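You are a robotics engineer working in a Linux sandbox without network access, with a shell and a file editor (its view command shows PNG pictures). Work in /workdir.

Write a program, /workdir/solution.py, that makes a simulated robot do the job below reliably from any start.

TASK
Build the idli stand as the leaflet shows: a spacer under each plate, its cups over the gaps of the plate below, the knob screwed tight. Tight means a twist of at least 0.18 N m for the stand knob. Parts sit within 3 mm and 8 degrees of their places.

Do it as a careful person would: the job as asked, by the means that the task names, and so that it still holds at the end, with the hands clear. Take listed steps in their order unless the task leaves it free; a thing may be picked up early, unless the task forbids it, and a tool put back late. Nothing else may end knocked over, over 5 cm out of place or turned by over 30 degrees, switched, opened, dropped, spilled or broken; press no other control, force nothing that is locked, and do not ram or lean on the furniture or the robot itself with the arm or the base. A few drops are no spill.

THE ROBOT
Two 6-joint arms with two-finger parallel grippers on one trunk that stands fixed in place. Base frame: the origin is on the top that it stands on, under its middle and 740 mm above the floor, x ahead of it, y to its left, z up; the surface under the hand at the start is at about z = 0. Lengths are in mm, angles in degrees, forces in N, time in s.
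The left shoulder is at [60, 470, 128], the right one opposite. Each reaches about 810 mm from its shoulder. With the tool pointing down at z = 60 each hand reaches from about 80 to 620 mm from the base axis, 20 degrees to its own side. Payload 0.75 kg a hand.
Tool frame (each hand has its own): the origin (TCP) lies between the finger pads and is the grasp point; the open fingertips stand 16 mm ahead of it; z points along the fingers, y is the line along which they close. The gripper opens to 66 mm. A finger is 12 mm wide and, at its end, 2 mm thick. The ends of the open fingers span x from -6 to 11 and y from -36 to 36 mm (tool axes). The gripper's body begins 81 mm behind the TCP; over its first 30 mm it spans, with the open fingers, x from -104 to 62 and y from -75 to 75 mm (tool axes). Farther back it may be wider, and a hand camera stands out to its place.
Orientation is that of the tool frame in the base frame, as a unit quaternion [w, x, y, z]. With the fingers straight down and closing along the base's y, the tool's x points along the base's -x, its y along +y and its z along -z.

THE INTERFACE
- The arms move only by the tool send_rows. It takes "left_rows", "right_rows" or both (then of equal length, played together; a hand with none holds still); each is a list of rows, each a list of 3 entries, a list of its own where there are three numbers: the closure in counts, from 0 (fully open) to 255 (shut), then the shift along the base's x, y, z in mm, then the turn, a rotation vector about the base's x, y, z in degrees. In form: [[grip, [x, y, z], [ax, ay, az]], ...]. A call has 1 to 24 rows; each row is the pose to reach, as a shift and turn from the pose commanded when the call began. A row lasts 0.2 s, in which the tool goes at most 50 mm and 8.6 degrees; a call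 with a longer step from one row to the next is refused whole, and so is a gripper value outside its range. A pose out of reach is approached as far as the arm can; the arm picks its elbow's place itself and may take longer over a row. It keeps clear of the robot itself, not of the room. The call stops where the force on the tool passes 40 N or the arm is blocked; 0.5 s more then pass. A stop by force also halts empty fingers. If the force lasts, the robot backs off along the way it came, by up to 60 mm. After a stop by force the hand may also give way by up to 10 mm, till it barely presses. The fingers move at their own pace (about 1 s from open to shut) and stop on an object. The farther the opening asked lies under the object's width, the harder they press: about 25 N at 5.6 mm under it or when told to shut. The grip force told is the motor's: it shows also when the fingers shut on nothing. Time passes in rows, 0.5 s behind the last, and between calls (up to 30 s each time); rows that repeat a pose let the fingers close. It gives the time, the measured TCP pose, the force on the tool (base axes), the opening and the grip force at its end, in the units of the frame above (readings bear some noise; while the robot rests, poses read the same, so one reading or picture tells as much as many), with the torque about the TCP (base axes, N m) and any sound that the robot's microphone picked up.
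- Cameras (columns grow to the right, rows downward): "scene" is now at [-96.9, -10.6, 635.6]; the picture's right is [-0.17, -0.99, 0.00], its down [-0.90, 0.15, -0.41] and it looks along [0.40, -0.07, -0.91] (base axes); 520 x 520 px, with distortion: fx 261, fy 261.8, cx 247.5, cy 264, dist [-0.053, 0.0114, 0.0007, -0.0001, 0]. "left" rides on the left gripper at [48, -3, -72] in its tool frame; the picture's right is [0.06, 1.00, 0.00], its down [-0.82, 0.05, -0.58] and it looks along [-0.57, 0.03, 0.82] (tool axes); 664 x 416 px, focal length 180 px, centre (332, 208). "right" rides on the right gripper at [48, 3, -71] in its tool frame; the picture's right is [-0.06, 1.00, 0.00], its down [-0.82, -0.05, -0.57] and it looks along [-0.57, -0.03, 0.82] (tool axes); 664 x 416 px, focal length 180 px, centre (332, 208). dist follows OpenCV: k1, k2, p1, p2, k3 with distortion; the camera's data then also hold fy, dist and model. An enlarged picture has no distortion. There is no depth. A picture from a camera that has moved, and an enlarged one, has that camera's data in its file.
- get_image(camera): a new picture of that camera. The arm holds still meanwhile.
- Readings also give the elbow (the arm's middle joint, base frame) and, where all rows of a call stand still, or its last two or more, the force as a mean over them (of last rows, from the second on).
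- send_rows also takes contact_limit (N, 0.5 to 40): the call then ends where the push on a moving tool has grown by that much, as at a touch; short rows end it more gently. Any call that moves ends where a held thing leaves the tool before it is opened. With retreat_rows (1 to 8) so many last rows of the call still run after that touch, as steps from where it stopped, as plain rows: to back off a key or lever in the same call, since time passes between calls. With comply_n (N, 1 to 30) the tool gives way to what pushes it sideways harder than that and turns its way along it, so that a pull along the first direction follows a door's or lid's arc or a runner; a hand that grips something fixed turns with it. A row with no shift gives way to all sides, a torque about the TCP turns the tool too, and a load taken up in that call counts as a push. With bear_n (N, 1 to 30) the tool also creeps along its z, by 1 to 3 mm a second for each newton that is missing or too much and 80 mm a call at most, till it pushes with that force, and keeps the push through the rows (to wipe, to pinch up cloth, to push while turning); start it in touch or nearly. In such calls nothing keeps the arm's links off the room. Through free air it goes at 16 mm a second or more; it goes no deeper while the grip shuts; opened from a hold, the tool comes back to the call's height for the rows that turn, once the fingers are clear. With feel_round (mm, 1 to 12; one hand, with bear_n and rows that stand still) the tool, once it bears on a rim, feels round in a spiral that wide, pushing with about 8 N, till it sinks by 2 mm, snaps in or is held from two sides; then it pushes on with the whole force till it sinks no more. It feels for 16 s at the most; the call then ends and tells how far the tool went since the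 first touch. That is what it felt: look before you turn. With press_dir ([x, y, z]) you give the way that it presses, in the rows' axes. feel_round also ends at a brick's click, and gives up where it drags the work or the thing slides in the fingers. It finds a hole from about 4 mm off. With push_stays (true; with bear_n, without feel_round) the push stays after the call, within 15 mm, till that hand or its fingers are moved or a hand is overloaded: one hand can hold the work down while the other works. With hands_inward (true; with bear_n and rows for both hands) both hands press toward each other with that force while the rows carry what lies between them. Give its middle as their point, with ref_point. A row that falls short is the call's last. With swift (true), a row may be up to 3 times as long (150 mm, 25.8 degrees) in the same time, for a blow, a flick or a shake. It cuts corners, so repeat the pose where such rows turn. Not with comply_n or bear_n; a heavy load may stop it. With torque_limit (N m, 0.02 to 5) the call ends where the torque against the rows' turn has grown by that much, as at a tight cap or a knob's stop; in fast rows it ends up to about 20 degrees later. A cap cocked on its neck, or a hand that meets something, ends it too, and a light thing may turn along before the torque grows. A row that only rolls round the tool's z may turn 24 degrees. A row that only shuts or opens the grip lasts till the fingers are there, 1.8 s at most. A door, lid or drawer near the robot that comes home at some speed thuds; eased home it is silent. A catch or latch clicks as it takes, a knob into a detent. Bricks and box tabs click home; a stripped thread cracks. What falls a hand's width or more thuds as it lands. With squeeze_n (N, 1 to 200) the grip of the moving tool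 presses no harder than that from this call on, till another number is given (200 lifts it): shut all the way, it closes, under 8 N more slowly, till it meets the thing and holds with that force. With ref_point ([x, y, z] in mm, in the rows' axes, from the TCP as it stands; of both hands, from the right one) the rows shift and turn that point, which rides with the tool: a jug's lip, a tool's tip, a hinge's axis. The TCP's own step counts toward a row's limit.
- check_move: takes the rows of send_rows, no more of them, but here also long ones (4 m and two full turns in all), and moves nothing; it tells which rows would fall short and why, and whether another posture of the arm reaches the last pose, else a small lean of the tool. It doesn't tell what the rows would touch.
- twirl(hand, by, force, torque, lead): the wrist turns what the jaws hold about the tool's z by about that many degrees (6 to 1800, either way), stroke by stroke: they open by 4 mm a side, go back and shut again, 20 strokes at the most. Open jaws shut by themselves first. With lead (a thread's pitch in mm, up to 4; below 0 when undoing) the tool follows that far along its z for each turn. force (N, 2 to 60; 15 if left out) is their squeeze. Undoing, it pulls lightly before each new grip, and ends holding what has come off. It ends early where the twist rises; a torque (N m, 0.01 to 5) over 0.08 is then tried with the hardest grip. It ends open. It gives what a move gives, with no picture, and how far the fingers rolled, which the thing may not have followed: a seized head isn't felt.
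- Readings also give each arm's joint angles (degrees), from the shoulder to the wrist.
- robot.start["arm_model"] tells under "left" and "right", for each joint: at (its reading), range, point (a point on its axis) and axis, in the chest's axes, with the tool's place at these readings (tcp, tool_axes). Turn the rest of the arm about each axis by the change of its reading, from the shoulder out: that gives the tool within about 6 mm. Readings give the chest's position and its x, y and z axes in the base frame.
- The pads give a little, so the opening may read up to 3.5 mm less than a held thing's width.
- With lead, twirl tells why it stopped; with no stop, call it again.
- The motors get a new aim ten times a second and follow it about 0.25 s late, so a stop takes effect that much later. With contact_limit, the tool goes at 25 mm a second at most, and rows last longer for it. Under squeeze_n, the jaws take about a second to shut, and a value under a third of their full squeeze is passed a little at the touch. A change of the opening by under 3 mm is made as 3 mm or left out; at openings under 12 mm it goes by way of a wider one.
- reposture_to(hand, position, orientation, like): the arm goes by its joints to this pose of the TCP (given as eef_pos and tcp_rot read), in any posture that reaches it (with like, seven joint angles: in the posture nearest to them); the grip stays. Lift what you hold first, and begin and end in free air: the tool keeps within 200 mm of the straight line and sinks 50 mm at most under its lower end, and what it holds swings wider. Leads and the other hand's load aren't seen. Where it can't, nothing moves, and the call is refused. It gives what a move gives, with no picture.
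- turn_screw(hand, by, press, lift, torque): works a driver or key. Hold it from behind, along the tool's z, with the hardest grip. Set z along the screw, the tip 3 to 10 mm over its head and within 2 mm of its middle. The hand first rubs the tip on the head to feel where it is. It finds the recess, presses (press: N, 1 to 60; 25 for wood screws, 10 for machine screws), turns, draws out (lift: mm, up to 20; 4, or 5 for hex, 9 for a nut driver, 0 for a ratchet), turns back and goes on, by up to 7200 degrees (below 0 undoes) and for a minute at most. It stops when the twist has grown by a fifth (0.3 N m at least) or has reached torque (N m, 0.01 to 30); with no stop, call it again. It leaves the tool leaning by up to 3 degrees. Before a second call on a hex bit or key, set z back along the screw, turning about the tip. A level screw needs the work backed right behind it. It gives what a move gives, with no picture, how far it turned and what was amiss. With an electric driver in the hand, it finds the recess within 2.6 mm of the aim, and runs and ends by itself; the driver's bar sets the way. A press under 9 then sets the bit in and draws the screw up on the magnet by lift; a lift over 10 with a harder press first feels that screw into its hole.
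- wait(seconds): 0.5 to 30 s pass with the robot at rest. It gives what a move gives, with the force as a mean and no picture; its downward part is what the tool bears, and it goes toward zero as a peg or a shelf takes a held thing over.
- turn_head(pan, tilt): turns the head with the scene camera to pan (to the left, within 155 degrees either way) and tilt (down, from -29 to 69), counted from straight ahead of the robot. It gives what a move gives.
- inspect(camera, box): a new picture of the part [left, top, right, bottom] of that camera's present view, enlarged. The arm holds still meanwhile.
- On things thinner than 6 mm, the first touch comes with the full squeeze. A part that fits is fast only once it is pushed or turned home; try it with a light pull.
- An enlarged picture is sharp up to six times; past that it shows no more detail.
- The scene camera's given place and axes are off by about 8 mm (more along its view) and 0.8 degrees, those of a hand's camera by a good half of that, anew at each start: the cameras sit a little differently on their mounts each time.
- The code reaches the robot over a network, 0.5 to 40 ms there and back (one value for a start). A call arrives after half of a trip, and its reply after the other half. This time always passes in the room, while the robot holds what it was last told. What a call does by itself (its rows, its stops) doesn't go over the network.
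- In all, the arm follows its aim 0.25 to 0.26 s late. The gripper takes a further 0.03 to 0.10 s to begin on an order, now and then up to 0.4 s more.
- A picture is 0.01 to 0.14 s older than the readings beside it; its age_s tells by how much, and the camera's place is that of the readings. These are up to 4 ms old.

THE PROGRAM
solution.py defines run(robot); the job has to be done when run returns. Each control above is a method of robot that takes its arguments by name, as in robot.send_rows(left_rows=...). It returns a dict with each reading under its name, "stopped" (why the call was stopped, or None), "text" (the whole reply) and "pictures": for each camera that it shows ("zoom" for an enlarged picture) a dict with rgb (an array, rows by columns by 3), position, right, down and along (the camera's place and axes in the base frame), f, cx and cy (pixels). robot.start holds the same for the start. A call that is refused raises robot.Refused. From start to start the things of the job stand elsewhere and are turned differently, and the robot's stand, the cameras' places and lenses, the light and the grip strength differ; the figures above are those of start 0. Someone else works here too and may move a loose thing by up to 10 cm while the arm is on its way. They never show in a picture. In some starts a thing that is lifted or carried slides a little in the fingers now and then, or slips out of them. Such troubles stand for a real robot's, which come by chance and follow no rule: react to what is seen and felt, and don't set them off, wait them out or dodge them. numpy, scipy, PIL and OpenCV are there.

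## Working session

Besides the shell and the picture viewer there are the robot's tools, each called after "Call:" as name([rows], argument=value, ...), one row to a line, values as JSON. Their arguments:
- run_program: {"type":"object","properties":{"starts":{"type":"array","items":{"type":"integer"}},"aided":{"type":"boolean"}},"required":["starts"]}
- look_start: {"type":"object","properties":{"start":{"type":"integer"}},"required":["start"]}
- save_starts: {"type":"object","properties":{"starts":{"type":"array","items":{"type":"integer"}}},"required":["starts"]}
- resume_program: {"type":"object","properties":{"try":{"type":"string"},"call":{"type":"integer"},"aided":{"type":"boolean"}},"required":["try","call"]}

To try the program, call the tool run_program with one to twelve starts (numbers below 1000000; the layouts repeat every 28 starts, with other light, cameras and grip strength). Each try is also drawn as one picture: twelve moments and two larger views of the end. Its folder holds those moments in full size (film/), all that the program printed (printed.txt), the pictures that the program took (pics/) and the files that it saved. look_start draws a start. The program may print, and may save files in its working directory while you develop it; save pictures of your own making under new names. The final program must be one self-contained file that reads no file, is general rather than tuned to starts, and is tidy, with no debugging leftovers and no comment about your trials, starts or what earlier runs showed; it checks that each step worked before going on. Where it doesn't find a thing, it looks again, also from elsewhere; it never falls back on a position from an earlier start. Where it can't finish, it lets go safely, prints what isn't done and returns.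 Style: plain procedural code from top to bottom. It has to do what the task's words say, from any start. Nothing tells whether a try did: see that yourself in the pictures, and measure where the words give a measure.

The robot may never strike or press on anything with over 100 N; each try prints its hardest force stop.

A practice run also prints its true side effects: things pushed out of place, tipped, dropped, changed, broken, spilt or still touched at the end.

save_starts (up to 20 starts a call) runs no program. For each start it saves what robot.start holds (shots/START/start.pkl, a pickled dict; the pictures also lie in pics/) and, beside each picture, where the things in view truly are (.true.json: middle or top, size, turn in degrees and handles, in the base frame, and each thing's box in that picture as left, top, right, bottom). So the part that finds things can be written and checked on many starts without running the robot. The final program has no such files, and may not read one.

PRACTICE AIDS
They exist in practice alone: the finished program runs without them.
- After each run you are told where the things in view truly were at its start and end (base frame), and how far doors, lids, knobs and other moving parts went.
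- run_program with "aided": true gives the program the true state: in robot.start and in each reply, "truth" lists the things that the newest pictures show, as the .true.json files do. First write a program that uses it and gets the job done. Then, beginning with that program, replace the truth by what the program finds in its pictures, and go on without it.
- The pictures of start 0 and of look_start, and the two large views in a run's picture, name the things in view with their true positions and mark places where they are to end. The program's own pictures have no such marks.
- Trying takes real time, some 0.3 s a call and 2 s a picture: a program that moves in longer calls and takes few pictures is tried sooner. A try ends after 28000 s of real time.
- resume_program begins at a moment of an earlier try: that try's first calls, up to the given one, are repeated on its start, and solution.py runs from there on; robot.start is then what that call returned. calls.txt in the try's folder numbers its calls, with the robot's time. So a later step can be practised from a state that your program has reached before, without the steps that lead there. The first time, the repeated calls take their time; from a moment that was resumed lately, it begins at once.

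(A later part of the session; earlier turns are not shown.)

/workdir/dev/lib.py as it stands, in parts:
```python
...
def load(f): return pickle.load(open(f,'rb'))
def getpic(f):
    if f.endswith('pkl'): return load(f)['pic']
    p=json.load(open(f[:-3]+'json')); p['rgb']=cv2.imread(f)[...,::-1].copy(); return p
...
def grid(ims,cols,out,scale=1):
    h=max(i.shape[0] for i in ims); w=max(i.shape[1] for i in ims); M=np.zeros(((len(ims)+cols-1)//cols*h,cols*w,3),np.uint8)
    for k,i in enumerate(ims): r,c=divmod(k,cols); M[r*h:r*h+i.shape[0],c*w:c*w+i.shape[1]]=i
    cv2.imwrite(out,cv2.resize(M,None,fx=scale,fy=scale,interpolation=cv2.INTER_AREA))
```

View /workdir/pics/a.png

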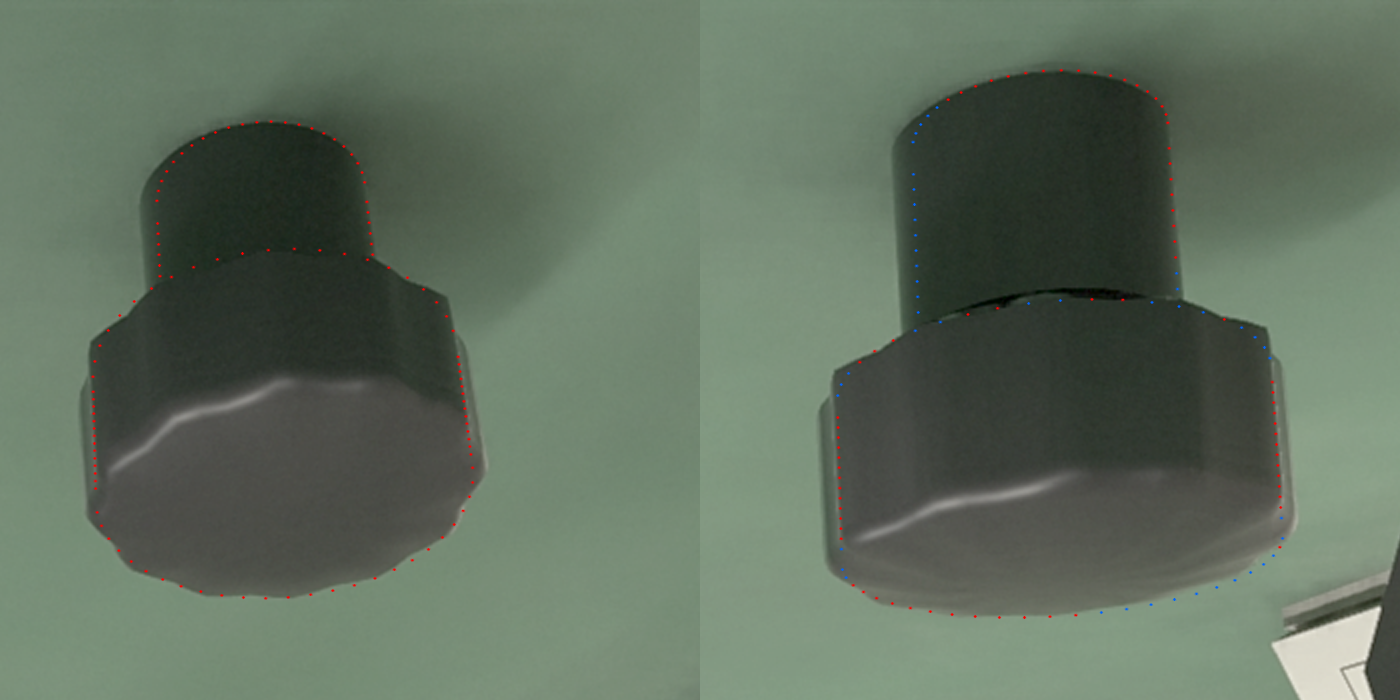

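```bash
cd /workdir; ls; ls dev runs; cat dev/p0_head.py dev/p1_geometry.py
```

```text
dev
mont.py
pics
runs
shots
solution.py
start0
dev:
base.py
cal.pkl
cal.py
cal2.py
geom.pkl
geom.py
lib.py
p0_head.py
p1_geometry.py
p2_edges.py
p3_things.py
rect.py

runs:
002_start0
003_start0
004_start0
005_start0
006_start0
006_start2
006_start8
007_start8
"""Build the idli stand: spacer and plate three times over, then the knob, screwed tight.

Lengths are in mm, angles in degrees, poses are 4 x 4 matrices.
"""

import cv2
import numpy as np
from scipy.optimize import least_squares
from scipy.spatial.transform import Rotation


# The parts. A plate's origin is the middle of its flat upper face.
PLATE_RADIUS = 86.0
PLATE_REST = 11.5           # upper face of a plate that lies on the table
BASE_REST = 29.5            # upper face of the base's own plate
HUB_RADIUS, HUB_TOP = 11.0, 12.5
ROD_TOP = 129.3             # over the base's plate
SPACER_RADIUS, SPACER_HEIGHT = 9.0, 16.0
KNOB_RADIUS, KNOB_HEIGHT, KNOB_NECK_RADIUS, KNOB_NECK = 15.6, 33.0, 10.0, 19.0

# The corners of a fingertip in the tool frame.
TIP_NEAR, TIP_FAR, TIP_AHEAD = 8.6, -1.7, 16.0


# ---------------------------------------------------------------- geometry

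UP = np.array([0.0, 0.0, 1.0])


def turn(vector):
    """Rotation matrix of a rotation vector in degrees."""
    return cv2.Rodrigues(np.radians(np.asarray(vector, float)))[0]


def turn_vector(matrix):
    return Rotation.from_matrix(matrix).as_rotvec(degrees=True)


def frame(rotation=None, position=(0, 0, 0)):
    pose = np.eye(4)
    if rotation is not None:
        pose[:3, :3] = rotation
    pose[:3, 3] = position
    return pose


def inverse(pose):
    return frame(pose[:3, :3].T, -pose[:3, :3].T @ pose[:3, 3])


def apply(pose, points):
    return np.asarray(points, float) @ pose[:3, :3].T + pose[:3, 3]


def shifted(pose, shift):
    return frame(pose[:3, :3], pose[:3, 3] + shift)


def nudged(pose, step):
    """The pose shifted by step[:3] and turned about its own origin by step[3:]."""
    return frame(turn(step[3:]) @ pose[:3, :3], pose[:3, 3] + step[:3])


def difference(pose, start):
    """The step that nudges start into pose."""
    return np.r_[pose[:3, 3] - start[:3, 3], turn_vector(pose[:3, :3] @ start[:3, :3].T)]


def upright(position, yaw=0.0):
    return frame(turn([0, 0, yaw]), position)


def yaw_of(pose):
    return np.degrees(np.arctan2(pose[1, 0] - pose[0, 1], pose[0, 0] + pose[1, 1]))


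def wrap(angle, period=360.0):
    return (angle + period / 2) % period - period / 2


def unit(vector):
    return vector / np.linalg.norm(vector, axis=-1, keepdims=True)


def heading(angle):
    return np.array([np.cos(np.radians(angle)), np.sin(np.radians(angle)), 0.0])


def align(a, b):
    """The smallest rotation that takes direction a to direction b."""
    axis = np.cross(a, b)
    size = np.linalg.norm(axis)
    return turn(axis / max(size, 1e-12) * np.degrees(np.arctan2(size, np.dot(a, b))))


def angle_between(a, b):
    return np.degrees(np.arctan2(np.linalg.norm(np.cross(a, b)), np.dot(a, b)))


def distance(a, b):
    """Distance of two points as seen from above."""
    return float(np.hypot(a[0] - b[0], a[1] - b[1]))
```

```bash
cd /workdir; cat dev/p2_edges.py dev/p3_things.py
```

```text
# ---------------------------------------------------------------- pictures and edge models

def make_view(picture):
    """A picture with its lens and with the camera's pose as the robot tells it."""
    axes = np.array([picture["right"], picture["down"], picture["along"]], float).T
    u, _, vt = np.linalg.svd(axes)
    rgb = np.asarray(picture["rgb"], np.float32)
    return {"rgb": rgb, "f": float(picture["f"]),
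            "centre": np.array([picture["cx"], picture["cy"]]) - 0.5,
            "told": frame(u @ vt, picture["position"])}


def project(view, points):
    """Pixels of points that are given in the camera's frame."""
    points = np.asarray(points, float)
    return view["centre"] + view["f"] * points[..., :2] / np.maximum(points[..., 2:], 1e-3)


def ray(view, pixels):
    flat = (np.asarray(pixels, float) - view["centre"]) / view["f"]
    return np.concatenate([flat, np.ones_like(flat[..., :1])], -1)


def inside(view, pixels, margin=2):
    height, width = view["rgb"].shape[:2]
    return np.all((pixels >= margin) & (pixels <= np.array([width, height]) - 1 - margin), -1)


def sample(image, pixels):
    pixels = np.asarray(pixels, np.float32)
    return cv2.remap(image, pixels[..., 0], pixels[..., 1], cv2.INTER_LINEAR,
                     borderMode=cv2.BORDER_REPLICATE)


def slopes(view, blur):
    """Colour gradients of the picture along its columns and rows."""
    key = ("slopes", round(blur, 1))
    if key not in view:
        soft = cv2.GaussianBlur(view["rgb"], (0, 0), key[1])
        view[key] = [cv2.Scharr(soft, cv2.CV_32F, *axis) / 100 for axis in ((1, 0), (0, 1))]
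    return view[key]


def circle(centre, radius, count, weight=1.0, hole=0):
    """Edge points of a level circle: rows of place, tangent, weight and hole number.

    A hole is dark inside, and as glare changes its apparent size only its middle counts.
    """
    angles = (np.arange(count) + 0.5) * 2 * np.pi / count
    out = np.stack([np.cos(angles), np.sin(angles), 0 * angles], 1)
    return np.c_[centre + radius * out, np.cross(UP, out),
                 np.full(count, weight), np.full(count, hole)]


def edge_normals(view, pose, edges):
    points = apply(pose, edges[:, :3])
    pixels = project(view, points)
    along = unit(project(view, points + 0.01 * edges[:, 3:6] @ pose[:3, :3].T) - pixels + 1e-12)
    return pixels, np.stack([-along[:, 1], along[:, 0]], 1), points[:, 2] > 5


def find_edges(view, pose, edges, reach):
    """For each model point the picture's edge within reach (pixels) along its normal."""
    pixels, normals, ahead = edge_normals(view, pose, edges)
    steps = np.linspace(-reach, reach, 25)
    spots = pixels[:, None] + steps[None, :, None] * normals[:, None]
    gx, gy = (sample(image, spots) for image in slopes(view, float(np.clip(reach / 5, 0.6, 2.5))))
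    across = gx * normals[:, None, :1] + gy * normals[:, None, 1:]
    aside = gy * normals[:, None, :1] - gx * normals[:, None, 1:]
    strength = np.linalg.norm(across, axis=2)
    good = (strength > 1.5 * np.linalg.norm(aside, axis=2)) & (strength > 0.35)
    good &= (edges[:, 7:8] == 0) | (across.sum(2) > 0)
    good[:, 1:-1] &= (strength[:, 1:-1] >= strength[:, :-2]) & (strength[:, 1:-1] > strength[:, 2:])
    good[:, [0, -1]] = False
    merit = good * np.sqrt(strength) * (1 - 0.7 * (steps / reach) ** 2)
    best = np.clip(merit.argmax(1), 1, len(steps) - 2)
    rows = np.arange(len(best))
    low, mid, high = (strength[rows, best + k] for k in (-1, 0, 1))
    offset = steps[best] + (steps[1] - steps[0]) * (high - low) / (2 * (2 * mid - low - high) + 1e-9)
    seen = ahead & inside(view, pixels)
    found = seen & (merit.max(1) > 0)
    hole = edges[:, 7].astype(int)
    count = np.bincount(hole, found)
    offset -= (hole > 0) * (np.bincount(hole, offset * found) / np.maximum(count, 1))[hole]
    found &= (hole == 0) | (count >= 0.8 * np.bincount(hole))[hole]
    return pixels + (offset * found)[:, None] * normals, normals, found, np.minimum(mid / 2, 1), seen


def fit_edges(view, pose, model, reaches, slack):
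    """Refine an object's pose in the camera's frame so that its edges meet the picture's.

    model is an array of edge points or a function of the pose that gives one, reaches are
    the search widths in mm, slack is how far (mm, degrees) the pose may stray from the guess.
    """
    guess = pose
    prior = 1 / np.repeat(np.asarray(slack, float), 3)
    for reach in reaches:
        edges = model(pose) if callable(model) else model
        scale = view["f"] / max(pose[2, 3], 30)
        reach = max(reach * scale, 1.3)
        targets, normals, found, clear, seen = find_edges(view, pose, edges, reach)
        width = max(reach / 4, 0.3)
        for _ in range(4):
            points = apply(pose, edges[:, :3])
            miss = ((targets - project(view, points)) * normals).sum(1)
            depth = np.maximum(points[:, 2:], 5)
            pull = np.c_[normals, -(normals * points[:, :2]).sum(1) / depth[:, 0]] * view["f"] / depth
            jacobian = np.c_[pull, np.radians(np.cross(points - pose[:3, 3], pull))]
            weight = found * clear * edges[:, 6] / (1 + (miss / width) ** 2) ** 2 / (2 * width) ** 2
            information = jacobian.T @ (jacobian * weight[:, None]) + np.diag(prior ** 2)
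            pose = nudged(pose, np.linalg.solve(
                information, jacobian.T @ (weight * miss) - prior ** 2 * difference(pose, guess)))
    hit = found * np.exp(-(miss / (1.5 * width)) ** 2)
    return {"pose": pose, "covariance": np.linalg.inv(information), "hit": hit, "seen": seen,
            "score": float((hit * edges[:, 6]).sum() / edges[:, 6].sum())}


def rectify(view, pose, half, step):
    """The picture as it lies on the plane z = 0 of pose, half mm to each side."""
    axis = np.arange(-round(half / step), round(half / step) + 1) * step
    x, y = np.meshgrid(axis, axis)
    points = apply(pose, np.stack([x, y, 0 * x], -1))
    pixels = project(view, points)
    blur = max(0.4 * step * view["f"] / max(pose[2, 3], 30), 0.3)
    image = sample(cv2.GaussianBlur(view["rgb"], (0, 0), blur), pixels)
    return image, inside(view, pixels, 1) & (points[..., 2] > 5)


def edge_field(image, valid, blur):
    """Edge directions (as doubled angles) with their strength levelled out."""
    tone = 40 * np.log(image + 25)
    gx, gy = (cv2.Scharr(tone, cv2.CV_32F, *axis) / 32 for axis in ((1, 0), (0, 1)))
    xx, yy, xy = (gx * gx).sum(2), (gy * gy).sum(2), (gx * gy).sum(2)
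    gain = valid / (cv2.GaussianBlur(xx + yy, (0, 0), 1.2) + 3)
    field = np.stack([(xx - yy) * gain, 2 * xy * gain], -1).astype(np.float32)
    return cv2.GaussianBlur(field, (0, 0), blur)


def search_edges(view, poses, edges, spread, step, yaws, sizes):
    """Coarse search round each of the poses; gives the best places, the best first."""
    radius = int(np.ceil(np.hypot(edges[:, 0], edges[:, 1]).max() * max(sizes) / step)) + 1
    stencils = []
    for yaw in yaws:
        points, along = (edges[:, k:k + 3] @ turn([0, 0, yaw]).T for k in (0, 3))
        marks = np.stack([along[:, 1] ** 2 - along[:, 0] ** 2, -2 * along[:, 0] * along[:, 1]], 1)
        for size in sizes:
            stencil = np.zeros((2 * radius + 1, 2 * radius + 1, 2), np.float32)
            cells = np.round(points[:, :2] * size / step).astype(int) + radius
            np.add.at(stencil, (cells[:, 1], cells[:, 0]), marks * edges[:, 6:7] / edges[:, 6].sum())
            stencils.append((yaw, size, stencil))
    places = []
    for pose in poses:
        field = edge_field(*rectify(view, pose, radius * step + spread, step), 0.9)
        for yaw, size, stencil in stencils:
            scores = cv2.matchTemplate(field, stencil, cv2.TM_CCORR)
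            _, score, _, cell = cv2.minMaxLoc(scores)
            offset = (np.array(cell) - (len(scores) - 1) / 2) * step
            place = pose @ upright([*offset, 0], yaw)
            place[:3, 3] /= size
            places.append((score, place))
    return [place for _, place in sorted(places, key=lambda item: -item[0])]


# ---------------------------------------------------------------- plates

HOLES = [radius * heading(45 + 90 * k + side)
         for k in range(4) for radius, side in ((61, 0), (72, -6), (72, 6))]
HOLE_EDGES = np.vstack([circle(place, 1.8, 10, 1.5, k + 1) for k, place in enumerate(HOLES)])
CUP_EDGES = np.vstack([circle(51.03 * heading(90 * k), 29.3, 60, 0.6) for k in range(4)])
RIM_EDGES = circle(1.6 * UP, 86.1, 150, 0.4)
OUTLINE_EDGES = np.vstack([CUP_EDGES, RIM_EDGES])
PLATE_EDGES = np.vstack([HOLE_EDGES, OUTLINE_EDGES])


def refine_plate(view, pose):
    pose = fit_edges(view, pose, OUTLINE_EDGES, (4, 3, 2), (30, 8))["pose"]
    fit = fit_edges(view, pose, PLATE_EDGES, (2, 1.5, 1, 0.8, 0.8), (30, 8))
    fit["holes"] = int((fit["hit"][:len(HOLE_EDGES)].reshape(12, -1).mean(1) > 0.45).sum())
    return fit


def find_plate(view, guess, spread=12, yaw_spread=12, lean=0, depth=0.06):
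    """A plate's pose in the camera's frame near guess, or None where none shows."""
    leans = [(0, 0)] + [lean * heading(angle)[:2] for angle in range(0, 360, 60) if lean]
    poses = [guess @ frame(turn([x, y, 0])) for x, y in leans]
    yaws = np.arange(-round(yaw_spread / 4), round(yaw_spread / 4) + 1) * 4
    sizes = 1.03 ** np.arange(-round(depth / 0.03), round(depth / 0.03) + 1)
    best = None
    for place in search_edges(view, poses, PLATE_EDGES, spread, 2.0, yaws, sizes)[:6]:
        fit = refine_plate(view, place)
        if best is None or fit["score"] > best["score"]:
            best = fit
        if best["holes"] >= 8 and best["score"] > 0.45:
            break
    return best if best["holes"] >= 4 and best["score"] > 0.2 else None


# ---------------------------------------------------------------- fingers, spacers and the knob

def line(start, end, count, weight=1.0):
    """Edge points of a straight line; the thing lies to its left in the picture."""
    start, end = np.asarray(start, float), np.asarray(end, float)
    points = start + np.linspace(0.1, 0.9, count)[:, None] * (end - start)
    return np.c_[points, np.tile(unit(end - start), (count, 1)), np.full(count, weight), np.zeros(count)]


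def finger_edges():
    """Outline of the open fingertips in the tool frame."""
    near, far = np.array([TIP_NEAR, 33, TIP_AHEAD]), np.array([TIP_FAR, 33, TIP_AHEAD])
    strokes = [(near + [3.1, 3.66, -12], near + [0, 0.73, 0], 16), (near, far, 12),
               (far, far + [-4.07, 0, -24], 20)]
    mirror = np.array([1, -1, 1])
    return np.vstack([line(a, b, n) for a, b, n in strokes]
                     + [line(b * mirror, a * mirror, n) for a, b, n in strokes])


def cylinder_outline(pose, radius, low, high, weight=1.0, ends=(True, True)):
    """Outline of a cylinder along z, as the camera sees it."""
    eye = inverse(pose)[:3, 3]
    parts = []
    for height, outward, wanted in ((low, -1, ends[0]), (high, 1, ends[1])):
        ring = circle(height * UP, radius, 48, weight)
        side_shows = ring[:, :2] @ eye[:2] > radius ** 2
        face_shows = (eye[2] - height) * outward > 0
        ring[:, 3:6] *= 1 if eye[2] > height else -1
        parts.append(ring[wanted & (side_shows != face_shows)])
    if np.hypot(*eye[:2]) > radius:
        toward = np.degrees(np.arctan2(eye[1], eye[0]))
        half = np.degrees(np.arccos(radius / np.hypot(*eye[:2])))
        right, left = radius * heading(toward + half), radius * heading(toward - half)
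        parts += [line(right + low * UP, right + high * UP, 14, weight),
                  line(left + high * UP, left + low * UP, 14, weight)]
    return np.vstack(parts)


def knob_edges(pose):
    """Outline of the knob; its origin is the middle of the neck's end."""
    eye = inverse(pose)[:3, 3]
    neck = cylinder_outline(pose, KNOB_NECK_RADIUS, 0, KNOB_NECK, 1.0, (True, False))
    head = cylinder_outline(pose, KNOB_RADIUS, KNOB_NECK, KNOB_HEIGHT - 0.4, 0.4)
    if eye[2] > KNOB_NECK:
        share = (KNOB_NECK - neck[:, 2:3]) / (eye[2] - neck[:, 2:3])
        crossing = neck[:, :2] + share * (eye[:2] - neck[:, :2])
        neck = neck[np.linalg.norm(crossing, axis=1) > KNOB_RADIUS + 0.5]
    return np.vstack([neck, head])


def search_dark(view, pose, edges, spread, step):
    """Shift pose (across and along the sight) till the outline best encloses something black."""
    pixels, normals, _ = edge_normals(view, pose, edges)
    points = apply(pose, edges[:, :3])
    sight = unit(points.mean(0))
    axes = align(UP, sight)
    scale = view["f"] / points[:, 2].mean()
    grey = cv2.GaussianBlur(view["rgb"].mean(2), (0, 0), max(0.4 * step * scale, 0.5))
    tone = np.log(grey + 15)
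    across = np.arange(-spread[0], spread[0] + step / 2, step)
    best = (-np.inf, pose)
    for depth in np.arange(-spread[1], spread[1] + step, 2 * step):
        x, y = (grid.ravel() for grid in np.meshgrid(across, across))
        shifts = np.stack([x, y, np.full_like(x, depth)], 1) @ axes.T
        pixels = project(view, points + shifts[:, None])
        inner, outer = (sample(tone, pixels + side * step * scale * normals) for side in (-1, 1))
        scores = (np.clip(outer - inner, -0.6, 0.6) * inside(view, pixels)) @ edges[:, 6]
        if scores.max() > best[0]:
            best = (scores.max(), shifted(pose, shifts[scores.argmax()]))
    return best[1]


def find_fingers(view, guess):
    """The tool's pose in the frame of its camera, from the open fingertips."""
    edges = finger_edges()
    pose = search_dark(view, guess, edges, (12, 20), 1.0)
    fit = fit_edges(view, pose, edges, (2, 1.5, 1, 0.6, 0.4), (20, 0.3))
    return fit if fit["score"] > 0.5 else None


def find_knob(view, guess, spread=15, depth=15, lean=2.0):
    """The knob's pose in the camera's frame near guess, or None."""
    pose = search_dark(view, guess, knob_edges(guess), (spread, depth), 1.0)
    fit = fit_edges(view, pose, knob_edges, (3, 2, 1.5, 1, 1, 0.8), (30, lean))
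    middle = project(view, apply(fit["pose"], [[0, 0, KNOB_NECK]]))[None]
    black = sample(view["rgb"], middle).mean() < 0.75 * np.percentile(view["rgb"].mean(2), 80)
    return fit if fit["score"] > 0.35 and black else None


FACE_EDGES = np.vstack([circle(SPACER_HEIGHT * UP, 8.55, 60), circle(SPACER_HEIGHT * UP, 5.65, 40)])


def spacer_edges(pose):
    """Top face, bore and outline of a spacer; its origin is the middle of its underside."""
    eye = inverse(pose)[:3, 3]
    bore = circle((SPACER_HEIGHT - 1.15) * UP, 4.5, 32, 0.7)
    rise = eye - bore[:, :3]
    clear = np.linalg.norm(bore[:, :2] + rise[:, :2] * 1.15 / rise[:, 2:], axis=1) < 5.4
    shoulder = circle((SPACER_HEIGHT - 0.45) * UP, 9.0, 60, 0.5)
    near = shoulder[:, :2] @ unit(eye[:2]) > -2
    return np.vstack([FACE_EDGES, bore[clear], shoulder[near],
                      cylinder_outline(pose, 9.0, 0.45, SPACER_HEIGHT - 0.45, 0.5, (True, False))])


def find_spacer(view, guess, spread=12, depth=0.12, lean=2.0):
    """A spacer's pose in the camera's frame near guess, or None."""
    top = frame(position=SPACER_HEIGHT * UP)
    tilts = [(0, 0)] + [1.5 * lean * heading(angle)[:2] for angle in range(0, 360, 60) if lean > 3]
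    poses = [guess @ top @ frame(turn([x, y, 0])) for x, y in tilts]
    sizes = 1.025 ** np.arange(-round(depth / 0.025), round(depth / 0.025) + 1)
    places = search_edges(view, poses, FACE_EDGES, spread, 0.35, [0], sizes)
    fits = [fit_edges(view, place @ inverse(top), spacer_edges, (0.6, 0.4, 0.3, 0.2, 0.2), (10, lean))
            for place in places[:7]]
    fit = max(fits, key=lambda each: each["score"])
    return fit if fit["score"] > 0.4 else None
```

```bash
cd /workdir; cat dev/base.py dev/lib.py; cat dev/cal2.py; cat solution.py | tail -80
```

```text
import pickle, time, numpy as np, cv2
from scipy.spatial.transform import Rotation as Rot
S={}
def T_of(R,p):
    T=np.eye(4); T[:3,:3]=R; T[:3,3]=p; return T
def rv(v): return Rot.from_rotvec(np.asarray(v,float),degrees=True).as_matrix()
def rvec(R): return Rot.from_matrix(R).as_rotvec(degrees=True)
def pose(h,r=None):
    r=r or S['r']
    w,x,y,z=r[h+'_tcp_rot']
    return T_of(Rot.from_quat([x,y,z,w]).as_matrix(),r[h+'_eef_pos'])
def joints(h,r=None): return np.array((r or S['r'])[h+'_joint angles'],float)
def fk(h,q):
    m=S['model'][h]; T=np.eye(4)
    for a,p,d in zip(m['axis'],m['point'],np.asarray(q)-m['at']):
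        R=rv(np.array(a)*d); T=T@T_of(R,p-R@p)
    T=T@T_of(np.array(m['tool_axes']).T,m['tcp']); T[:3,3]+=S['chest']
    return T
def init(robot):
    S['robot']=robot; S['r']=robot.start
    S['model']=robot.start['arm_model']; S['chest']=np.array(robot.start['chest position'])
    S['grip']={'left':0,'right':0}
def send(h,rows,**k):
    r=S['robot'].send_rows(**{h+'_rows':rows},**k); S['r']=r
    if r['stopped']: print('STOP',r['stopped'])
    return r
def row(h,T,T0): return [S['grip'][h],[float(v) for v in T[:3,3]-T0[:3,3]],[float(v) for v in rvec(T[:3,:3]@T0[:3,:3].T)]]
def move(h,T,step=30,astep=7,**k):
    T0=pose(h); d=T[:3,3]-T0[:3,3]; a=rvec(T[:3,:3]@T0[:3,:3].T)
    n=int(max(1,np.ceil(np.linalg.norm(d)/step),np.ceil(np.linalg.norm(a)/astep)))
    left=n
    while left:
        m=min(left,24); left-=m
        r=send(h,[[S['grip'][h],list(d*(i+1)/n),list(a*(i+1)/n)] for i in range(m)],**k)
        if r['stopped']: break
    return r
def tool(p,az,tilt):
    "tool leaning by tilt toward azimuth az, camera behind"
    return T_of(rv([0,0,az])@rv([0,-tilt,0])@np.diag([-1.,1,-1]),p)
def azim(h,p): return np.degrees(np.arctan2(p[1]-(470 if h=='left' else -470),p[0]-60))
def snap(cam,name,box=None):
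    rb=S['robot']
    r=rb.inspect(camera=cam,box=[int(v) for v in box]) if box is not None else rb.get_image(camera=cam)
    pic=r['pictures']['zoom' if box is not None else cam]
    pickle.dump(dict(pic=pic,r={k:v for k,v in S['r'].items() if k!='pictures'},truth=r.get('truth')),open(name+'.pkl','wb'))
    return pic
import glob,pickle,json,time,sys,os
for _f in sorted(glob.glob('/workdir/dev/p[0-9]*_*.py')): exec(compile(open(_f).read(),_f,'exec'))
np.set_printoptions(precision=2,suppress=True,linewidth=170)
def load(f): return pickle.load(open(f,'rb'))
def getpic(f):
    if f.endswith('pkl'): return load(f)['pic']
    p=json.load(open(f[:-3]+'json')); p['rgb']=cv2.imread(f)[...,::-1].copy(); return p
def draw(view,items,k=1):
    im=cv2.resize(view['rgb'][...,::-1].astype(np.uint8),None,fx=k,fy=k,interpolation=cv2.INTER_CUBIC)
    for pose,edges,hit in items:
        for i,u in enumerate(project(view,apply(pose,edges[:,:3]))):
            if abs(u).max()<5000: cv2.circle(im,tuple(np.round((u*k+(k-1)/2)*16).astype(int)),12,(0,0,255) if hit is None or hit[i]>.4 else (255,100,0),-1,cv2.LINE_AA,4)
    return im
def grid(ims,cols,out,scale=1):
    h=max(i.shape[0] for i in ims); w=max(i.shape[1] for i in ims); M=np.zeros(((len(ims)+cols-1)//cols*h,cols*w,3),np.uint8)
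    for k,i in enumerate(ims): r,c=divmod(k,cols); M[r*h:r*h+i.shape[0],c*w:c*w+i.shape[1]]=i
    cv2.imwrite(out,cv2.resize(M,None,fx=scale,fy=scale,interpolation=cv2.INTER_AREA))
exec(open('/workdir/dev/lib.py').read())
ALL=load('dev/cal.pkl')
J=[0,1,3,4,5,6]
def chain(m,q):
    T=np.eye(4); ax=[];pt=[]
    for j in J:
        a,p=np.array(m['axis'][j]),np.array(m['point'][j])
        ax.append(T[:3,:3]@a); pt.append(apply(T,p)+[0,0,128])
        R=turn(a*(q[j]-m['at'][j])); T=T@frame(R,p-R@p)
    T=T@frame(np.array(m['tool_axes']).T,m['tcp']); T[2,3]+=128
    return T,np.array(ax),np.array(pt)
def grav(m,q):
    T,ax,pt=chain(m,q)
    masses=[((pt[1]+pt[2])/2,.8,1),((pt[2]+pt[4])/2,.7,2),(apply(T,[0,0,-110]),.8,4)]
    return np.array([sum(ax[j]@np.cross((c-pt[j])/1000,[0,0,-9.8*w]) for c,w,k in masses if k>=j) for j in range(6)])
for (run,h),(D,m) in ALL.items():
    D=[d for d in D if d[4]>.5]
    G=[grav(m,d[0]) for d in D]
    mount=inverse(D[0][1])@D[0][2]
    print(run,h,len(D),'fk vs read',np.abs([difference(chain(m,d[0])[0],d[1]) for d in D]).max(0))
    for flex in (0,1):
        def res(x):
            out=[]
            for d,g in zip(D,G):
                q=d[0].copy(); q[J]+=x[:6]+flex*x[12:18]*g
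                Tt=chain(m,q)[0]@inverse(chain(m,d[0])[0])@d[2]@frame(turn(x[9:12]),x[6:9])
                e=difference(d[3],Tt); e[:3]+=np.radians(np.cross(e[3:],d[3][:3,:3]@[0,0,130.]))
                out.append(e*[1,1,1,3,3,3])
            return np.r_[np.ravel(out),x[:6]/5,x[6:9]/6,x[9:12]/.5,x[12:18]/.5]
        s=least_squares(res,np.zeros(18)); r=s.fun[:6*len(D)].reshape(-1,6)/[1,1,1,3,3,3]
        print('   ',s.x[:6],s.x[6:12],s.x[12:],'rms',r.std(0))
import pickle, time, numpy as np, cv2
from scipy.spatial.transform import Rotation as Rot
S={}
def T_of(R,p):
    T=np.eye(4); T[:3,:3]=R; T[:3,3]=p; return T
def rv(v): return Rot.from_rotvec(np.asarray(v,float),degrees=True).as_matrix()
def rvec(R): return Rot.from_matrix(R).as_rotvec(degrees=True)
def pose(h,r=None):
    r=r or S['r']
    w,x,y,z=r[h+'_tcp_rot']
    return T_of(Rot.from_quat([x,y,z,w]).as_matrix(),r[h+'_eef_pos'])
def joints(h,r=None): return np.array((r or S['r'])[h+'_joint angles'],float)
def fk(h,q):
    m=S['model'][h]; T=np.eye(4)
    for a,p,d in zip(m['axis'],m['point'],np.asarray(q)-m['at']):
        R=rv(np.array(a)*d); T=T@T_of(R,p-R@p)
    T=T@T_of(np.array(m['tool_axes']).T,m['tcp']); T[:3,3]+=S['chest']
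    return T
def init(robot):
    S['robot']=robot; S['r']=robot.start
    S['model']=robot.start['arm_model']; S['chest']=np.array(robot.start['chest position'])
    S['grip']={'left':0,'right':0}
def send(h,rows,**k):
    r=S['robot'].send_rows(**{h+'_rows':rows},**k); S['r']=r
    if r['stopped']: print('STOP',r['stopped'])
    return r
def row(h,T,T0): return [S['grip'][h],[float(v) for v in T[:3,3]-T0[:3,3]],[float(v) for v in rvec(T[:3,:3]@T0[:3,:3].T)]]
def move(h,T,step=30,astep=7,**k):
    T0=pose(h); d=T[:3,3]-T0[:3,3]; a=rvec(T[:3,:3]@T0[:3,:3].T)
    n=int(max(1,np.ceil(np.linalg.norm(d)/step),np.ceil(np.linalg.norm(a)/astep)))
    left=n
    while left:
        m=min(left,24); left-=m
        r=send(h,[[S['grip'][h],list(d*(i+1)/n),list(a*(i+1)/n)] for i in range(m)],**k)
        if r['stopped']: break
    return r
def tool(p,az,tilt):
    "tool leaning by tilt toward azimuth az, camera behind"
    return T_of(rv([0,0,az])@rv([0,-tilt,0])@np.diag([-1.,1,-1]),p)
def azim(h,p): return np.degrees(np.arctan2(p[1]-(470 if h=='left' else -470),p[0]-60))
def snap(cam,name,box=None):
    rb=S['robot']
    r=rb.inspect(camera=cam,box=[int(v) for v in box]) if box is not None else rb.get_image(camera=cam)
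    pic=r['pictures']['zoom' if box is not None else cam]
    pickle.dump(dict(pic=pic,r={k:v for k,v in S['r'].items() if k!='pictures'},truth=r.get('truth')),open(name+'.pkl','wb'))
    return pic
def run(robot):
    init(robot)
    for h,sg in (('left',1),):
        p=[330,sg*440,280]; move(h,tool(p,azim(h,p),0))
        def chk(T):
            r=robot.check_move(**{h+'_rows':[row(h,T,pose(h))]}); print(np.round(T[:3,3]),np.round(T[:3,2],2),r['text'])
        for P in ([71,222,30],[71,222,100],[71,222,260],[115,168,30],[166,-59,180],[185,0,180],[100,270,30],[-50,250,30],[200,-70,180]):
            for az,t in ((azim(h,P),0),(0,0),(azim(h,P),20),(azim(h,P)-40,25)):
                chk(tool(P,az,t))
        P=[140,222,100]; move(h,tool(P,azim(h,P),0)); print(S['r']['text'])
        P=[71,222,100]; move(h,tool(P,azim(h,P),0)); print(S['r']['text'])
        T=tool(P,azim(h,P),0); x,y,z,w=Rot.from_matrix(T[:3,:3]).as_quat()
        try:
            r=robot.reposture_to(hand=h,position=P,orientation=[w,x,y,z]); print(r['text'])
        except robot.Refused as e: print(e)
        snap('scene','s')
```

View /workdir/start0/pics/000_scene.png

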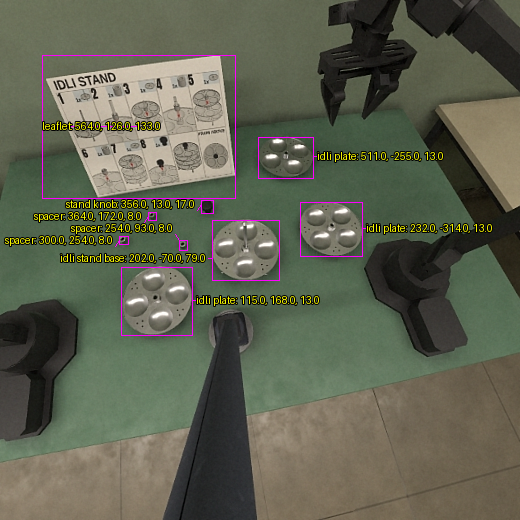

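```bash
cd /workdir; python3 -c "
exec(open('dev/lib.py').read())
s=load('shots/0/start.pkl')
for k,v in s.items():
    if k=='pictures':
        for c,p in v.items(): print(c,{a:(b if a!='rgb' else b.shape) for a,b in p.items()})
    else: print(k,repr(v)[:1500])
"; cat shots/0/pics/000_scene.true.json; ls runs/006_start0 | head -80
```

```text
stopped None
text 'time: 0.0\nleft_eef_pos: [396.4, 468.9, 302.8]\nleft_tcp_rot: [-0.01, -0.001, 1.0, 0.001]\nleft_force: [-0.5, 0.7, 0.5]\nleft_moment: [0.01, 0.01, -0.01]\nleft_gripper_width: 65.9\nleft_gripper_force: 0.0\nleft_joint angles: [0.2, -1.9, 0.0, 77.9, -0.1, 105.2, 0.3]\nleft_elbow: [109.0, 469.9, 429.9]\nright_eef_pos: [305.7, -285.7, 309.7]\nright_tcp_rot: [-0.007, 0.003, 1.0, -0.006]\nright_force: [0.0, 0.2, 0.3]\nright_moment: [-0.01, 0.04, 0.03]\nright_gripper_width: 65.9\nright_gripper_force: 0.1\nright_joint angles: [36.9, -7.4, 0.0, 82.7, 0.0, 105.8, 37.2]\nright_elbow: [75.9, -458.1, 433.1]\nchest position: [-0.1, 0.1, 128.0]\nchest axes: [[1.0, 0.0004, 0.0], [-0.0004, 1.0, 0.0], [0.0, 0.0, 1.0]]\nhead pan, tilt: [-9.5, 65.8]'
time 0.0
left_eef_pos [396.4, 468.9, 302.8]
left_tcp_rot [-0.01, -0.001, 1.0, 0.001]
left_force [-0.5, 0.7, 0.5]
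left_moment [0.01, 0.01, -0.01]
left_gripper_width 65.9
left_gripper_force 0.0
left_joint angles [0.2, -1.9, 0.0, 77.9, -0.1, 105.2, 0.3]
left_elbow [109.0, 469.9, 429.9]
right_eef_pos [305.7, -285.7, 309.7]
right_tcp_rot [-0.007, 0.003, 1.0, -0.006]
right_force [0.0, 0.2, 0.3]
right_moment [-0.01, 0.04, 0.03]
right_gripper_width 65.9
right_gripper_force 0.1
right_joint angles [36.9, -7.4, 0.0, 82.7, 0.0, 105.8, 37.2]
right_elbow [75.9, -458.1, 433.1]
chest position [-0.1, 0.1, 128.0]
chest axes [[1.0, 0.0004, 0.0], [-0.0004, 1.0, 0.0], [0.0, 0.0, 1.0]]
head pan, tilt [-9.5, 65.8]
scene {'position': array([-96.9, -10.6, 635.6]), 'right': array([-0.17, -0.99,  0.  ]), 'down': array([-0.9 ,  0.15, -0.41]), 'along': array([ 0.4 , -0.07, -0.91]), 'f': 261.0, 'cx': 247.5, 'cy': 264.0, 'fy': 261.8, 'dist': array([-0.05,  0.01,  0.  , -0.  ,  0.  ]), 'model': 'radial', 'age_s': 0.026, 'rgb': (520, 520, 3)}
right {'position': array([ 258.6, -282.2,  381.9]), 'right': array([ 0.06,  1.  , -0.01]), 'down': array([ 0.82, -0.05,  0.56]), 'along': array([ 0.56, -0.05, -0.83]), 'f': 179.8, 'cx': 332.0, 'cy': 208.0, 'age_s': 0.041, 'rgb': (416, 664, 3)}
left {'position': array([349.6, 465.9, 376. ]), 'right': array([-0.06,  1.  ,  0.  ]), 'down': array([0.83, 0.05, 0.56]), 'along': array([ 0.56,  0.04, -0.83]), 'f': 179.8, 'cx': 332.0, 'cy': 208.0, 'age_s': 0.036, 'rgb': (416, 664, 3)}
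arm_model {'left': {'at': [0.24, -1.89, 0.0, 77.89, -0.06, 105.23, 0.27], 'range': [[-175.0, 175.0], [-104.0, 70.0], [0.0, 0.0], [2.0, 178.0], [-175.0, 175.0], [-105.0, 126.0], [-175.0, 175.0]], 'point': [[60.0, 470.0, -48.0], [60.0, 470.0, 0.0], [60.0, 470.0, 0.0], [109.6, 469.8, 301.8], [303.7, 469.0, 350.2], [400.7, 468.6, 374.4], [398.4, 468.7, 269.7]], 'axis': [[0.0, 0.0, -1.0], [0.0042, 1.0, 0.0], [0.0, 0.0, 0.0], [0.0042, 1.0, 0.0], [-0.9703, 0.0041, -0.2419], [0.004, 1.0, 0.001], [0.0215, -0.0011, 0.9998]], 'slides': [False, False, False, False, False, False, False], 'tcp': [396.5, 468.8, 174.7], 'tool_axes': [[-0.9998, -0.0016, 0.0207], [-0.0016, 1.0, 0.0011], [-0.0207, 0.0011, -0.9998]]}, 'right': {'at': [36.87, -7.42, 0.0, 82.71, -0.01, 105.8, 37.18], 'range': [[-175.0, 175.0], [-104.0, 70.0], [0.0, 0.0], [2.0, 178.0], [-175.0, 175.0], [-105.0, 126.0], [-175.0, 175.0]], 'point': [[60.0, -470.0, -48.0], [60.0, -470.0, 0.0], [60.0, -470.0, 0.0], [76.3, -457.8, 305.2], [231.0, -341.7, 356.0], [308.4, -283.7, 381.4], [306.8, -284.9, 276.6]], 'axis': [[0.0, 0.0, 1.0], [-0.6001, 0.8, 0.0], [0.0, 0.0, 0.0], [-0.6001, 0.8, 0.0], [0.7738, 0.5804, 0.2538], [-0.6, 0.8, -0.0001], [-0.0152, -0.0115, -0.9998]], 'slides': [False, False, False, False, False, False, False], 'tcp': [305.4, -286.0, 181.7], 'tool_axes': [[-0.9999, 0.0063, 0.0143], [0.0061, 0.9999, -0.0116], [-0.0144, -0.0115, -0.9998]]}}
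{"time_s": 0.0, "things": [{"name": "idli stand base", "centre": [202.0, -70.0, 79.0], "size": [172.0, 172.0, 159.0], "yaw": -103.0, "tilt": 0, "foot_top_z": [0.0, 159.0], "box": [212, 220, 279, 280]}, {"name": "spacer", "centre": [364.0, 172.0, 8.0], "size": [18.0, 18.0, 16.0], "yaw": -82.0, "tilt": 0, "foot_top_z": [0.0, 16.0], "box": [148, 212, 156, 220]}, {"name": "idli plate", "centre": [115.0, 168.0, 13.0], "size": [172.0, 172.0, 26.0], "yaw": 97.0, "tilt": 0, "foot_top_z": [0.0, 26.0], "box": [121, 267, 192, 335]}, {"name": "spacer", "centre": [300.0, 254.0, 8.0], "size": [18.0, 18.0, 16.0], "yaw": 66.0, "tilt": 0, "foot_top_z": [0.0, 16.0], "box": [119, 236, 128, 244]}, {"name": "idli plate", "centre": [232.0, -314.0, 13.0], "size": [172.0, 172.0, 26.0], "yaw": -140.0, "tilt": 0, "foot_top_z": [0.0, 26.0], "box": [300, 202, 362, 256]}, {"name": "spacer", "centre": [254.0, 93.0, 8.0], "size": [18.0, 18.0, 16.0], "yaw": -25.0, "tilt": 0, "foot_top_z": [0.0, 16.0], "box": [179, 240, 187, 250]}, {"name": "idli plate", "centre": [511.0, -255.0, 13.0], "size": [172.0, 172.0, 26.0], "yaw": -75.0, "tilt": 0, "foot_top_z": [0.0, 26.0], "box": [258, 137, 313, 178]}, {"name": "stand knob", "centre": [356.0, 13.0, 17.0], "size": [32.0, 32.0, 33.0], "yaw": -24.0, "tilt": 0, "foot_top_z": [0.0, 33.0], "box": [201, 200, 213, 213]}, {"name": "leaflet", "centre": [564.0, 126.0, 133.0], "size": [420.0, 193.0, 265.0], "yaw": -90.0, "tilt": 0, "foot_top_z": [0.0, 265.0], "box": [42, 55, 235, 198]}]}calls.txt
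film
film.png
info.pkl
left_00.pkl
left_01.pkl
left_02.pkl
left_03.pkl
left_04.pkl
left_05.pkl
left_06.pkl
left_07.pkl
left_08.pkl
left_09.pkl
left_10.pkl
left_11.pkl
left_12.pkl
left_13.pkl
left_14.pkl
left_15.pkl
left_16.pkl
left_17.pkl
left_18.pkl
left_19.pkl
left_20.pkl
left_21.pkl
left_22.pkl
left_23.pkl
left_24.pkl
left_25.pkl
left_26.pkl
left_27.pkl
left_28.pkl
left_29.pkl
left_30.pkl
left_fingers.pkl
pics
printed.txt
right_00.pkl
right_01.pkl
right_02.pkl
right_03.pkl
right_04.pkl
right_05.pkl
right_06.pkl
right_07.pkl
right_08.pkl
right_09.pkl
right_10.pkl
right_11.pkl
right_12.pkl
right_13.pkl
right_14.pkl
right_15.pkl
right_16.pkl
right_17.pkl
right_18.pkl
right_19.pkl
right_20.pkl
right_21.pkl
right_22.pkl
right_23.pkl
right_24.pkl
right_25.pkl
right_26.pkl
right_27.pkl
right_28.pkl
right_29.pkl
right_30.pkl
right_31.pkl
right_32.pkl
right_33.pkl
right_34.pkl
right_35.pkl
right_36.pkl
right_37.pkl
right_38.pkl
right_39.pkl
right_40.pkl
right_41.pkl
```

```bash
cd /workdir; ls runs/006_start0 | grep scene; ls runs/006_start0/film; cat > /tmp/a.py <<'E'
exec(open('dev/lib.py').read())
np.set_printoptions(precision=4)
for n in ['scene','scene_full','scene_t00','scene_t11','scene_p0']:
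    p=getpic(f'runs/006_start0/{n}.pkl'); print(n,{k:v for k,v in p.items() if k!='rgb'})
ims=[]
for s in range(14):
    ims.append(load(f'shots/{s}/start.pkl')['pictures']['scene']['rgb'][...,::-1].copy())
grid(ims,5,'/tmp/g.png',0.75)
E
python3 /tmp/a.py
```

```text
scene.pkl
scene_full.pkl
scene_p0.pkl
scene_p1.pkl
scene_p2.pkl
scene_p3.pkl
scene_t00.pkl
scene_t01.pkl
scene_t10.pkl
scene_t11.pkl
scene_t20.pkl
scene_t21.pkl
00_0s.png
01_10s.png
02_20s.png
03_37s.png
04_47s.png
05_58s.png
06_70s.png
07_83s.png
08_95s.png
09_114s.png
10_130s.png
11_143s.png
scene {'position': array([-96.9, -10.6, 635.6]), 'right': array([-0.1657, -0.9862,  0.    ]), 'down': array([-0.8996,  0.1512, -0.4098]), 'along': array([ 0.4041, -0.0679, -0.9122]), 'f': 261.0, 'cx': 247.5, 'cy': 264.0, 'fy': 261.8, 'dist': array([-0.053 ,  0.0114,  0.0007, -0.0001,  0.    ]), 'model': 'radial', 'age_s': 0.016}
scene_full {'position': array([-96.9, -10.6, 635.6]), 'right': array([-0.1657, -0.9862,  0.    ]), 'down': array([-0.8996,  0.1512, -0.4098]), 'along': array([ 0.4041, -0.0679, -0.9122]), 'f': 244.5, 'cx': 247.2, 'cy': 264.7, 'age_s': 0.046}
scene_t00 {'position': array([-96.9, -10.6, 635.6]), 'right': array([-0.1657, -0.9862,  0.    ]), 'down': array([-0.8996,  0.1512, -0.4098]), 'along': array([ 0.4041, -0.0679, -0.9122]), 'f': 798.8, 'cx': 665.4, 'cy': 528.6, 'age_s': 0.016}
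scene_t11 {'position': array([-96.9, -10.6, 635.6]), 'right': array([-0.1657, -0.9862,  0.    ]), 'down': array([-0.8996,  0.1512, -0.4098]), 'along': array([ 0.4041, -0.0679, -0.9122]), 'f': 833.0, 'cx': 219.0, 'cy': 77.8, 'age_s': 0.036}
scene_p0 {'position': array([-96.9, -10.6, 635.6]), 'right': array([-0.1657, -0.9862,  0.    ]), 'down': array([-0.8996,  0.1512, -0.4098]), 'along': array([ 0.4041, -0.0679, -0.9122]), 'f': 1408.4, 'cx': 738.8, 'cy': 68.4, 'age_s': 0.043}
```

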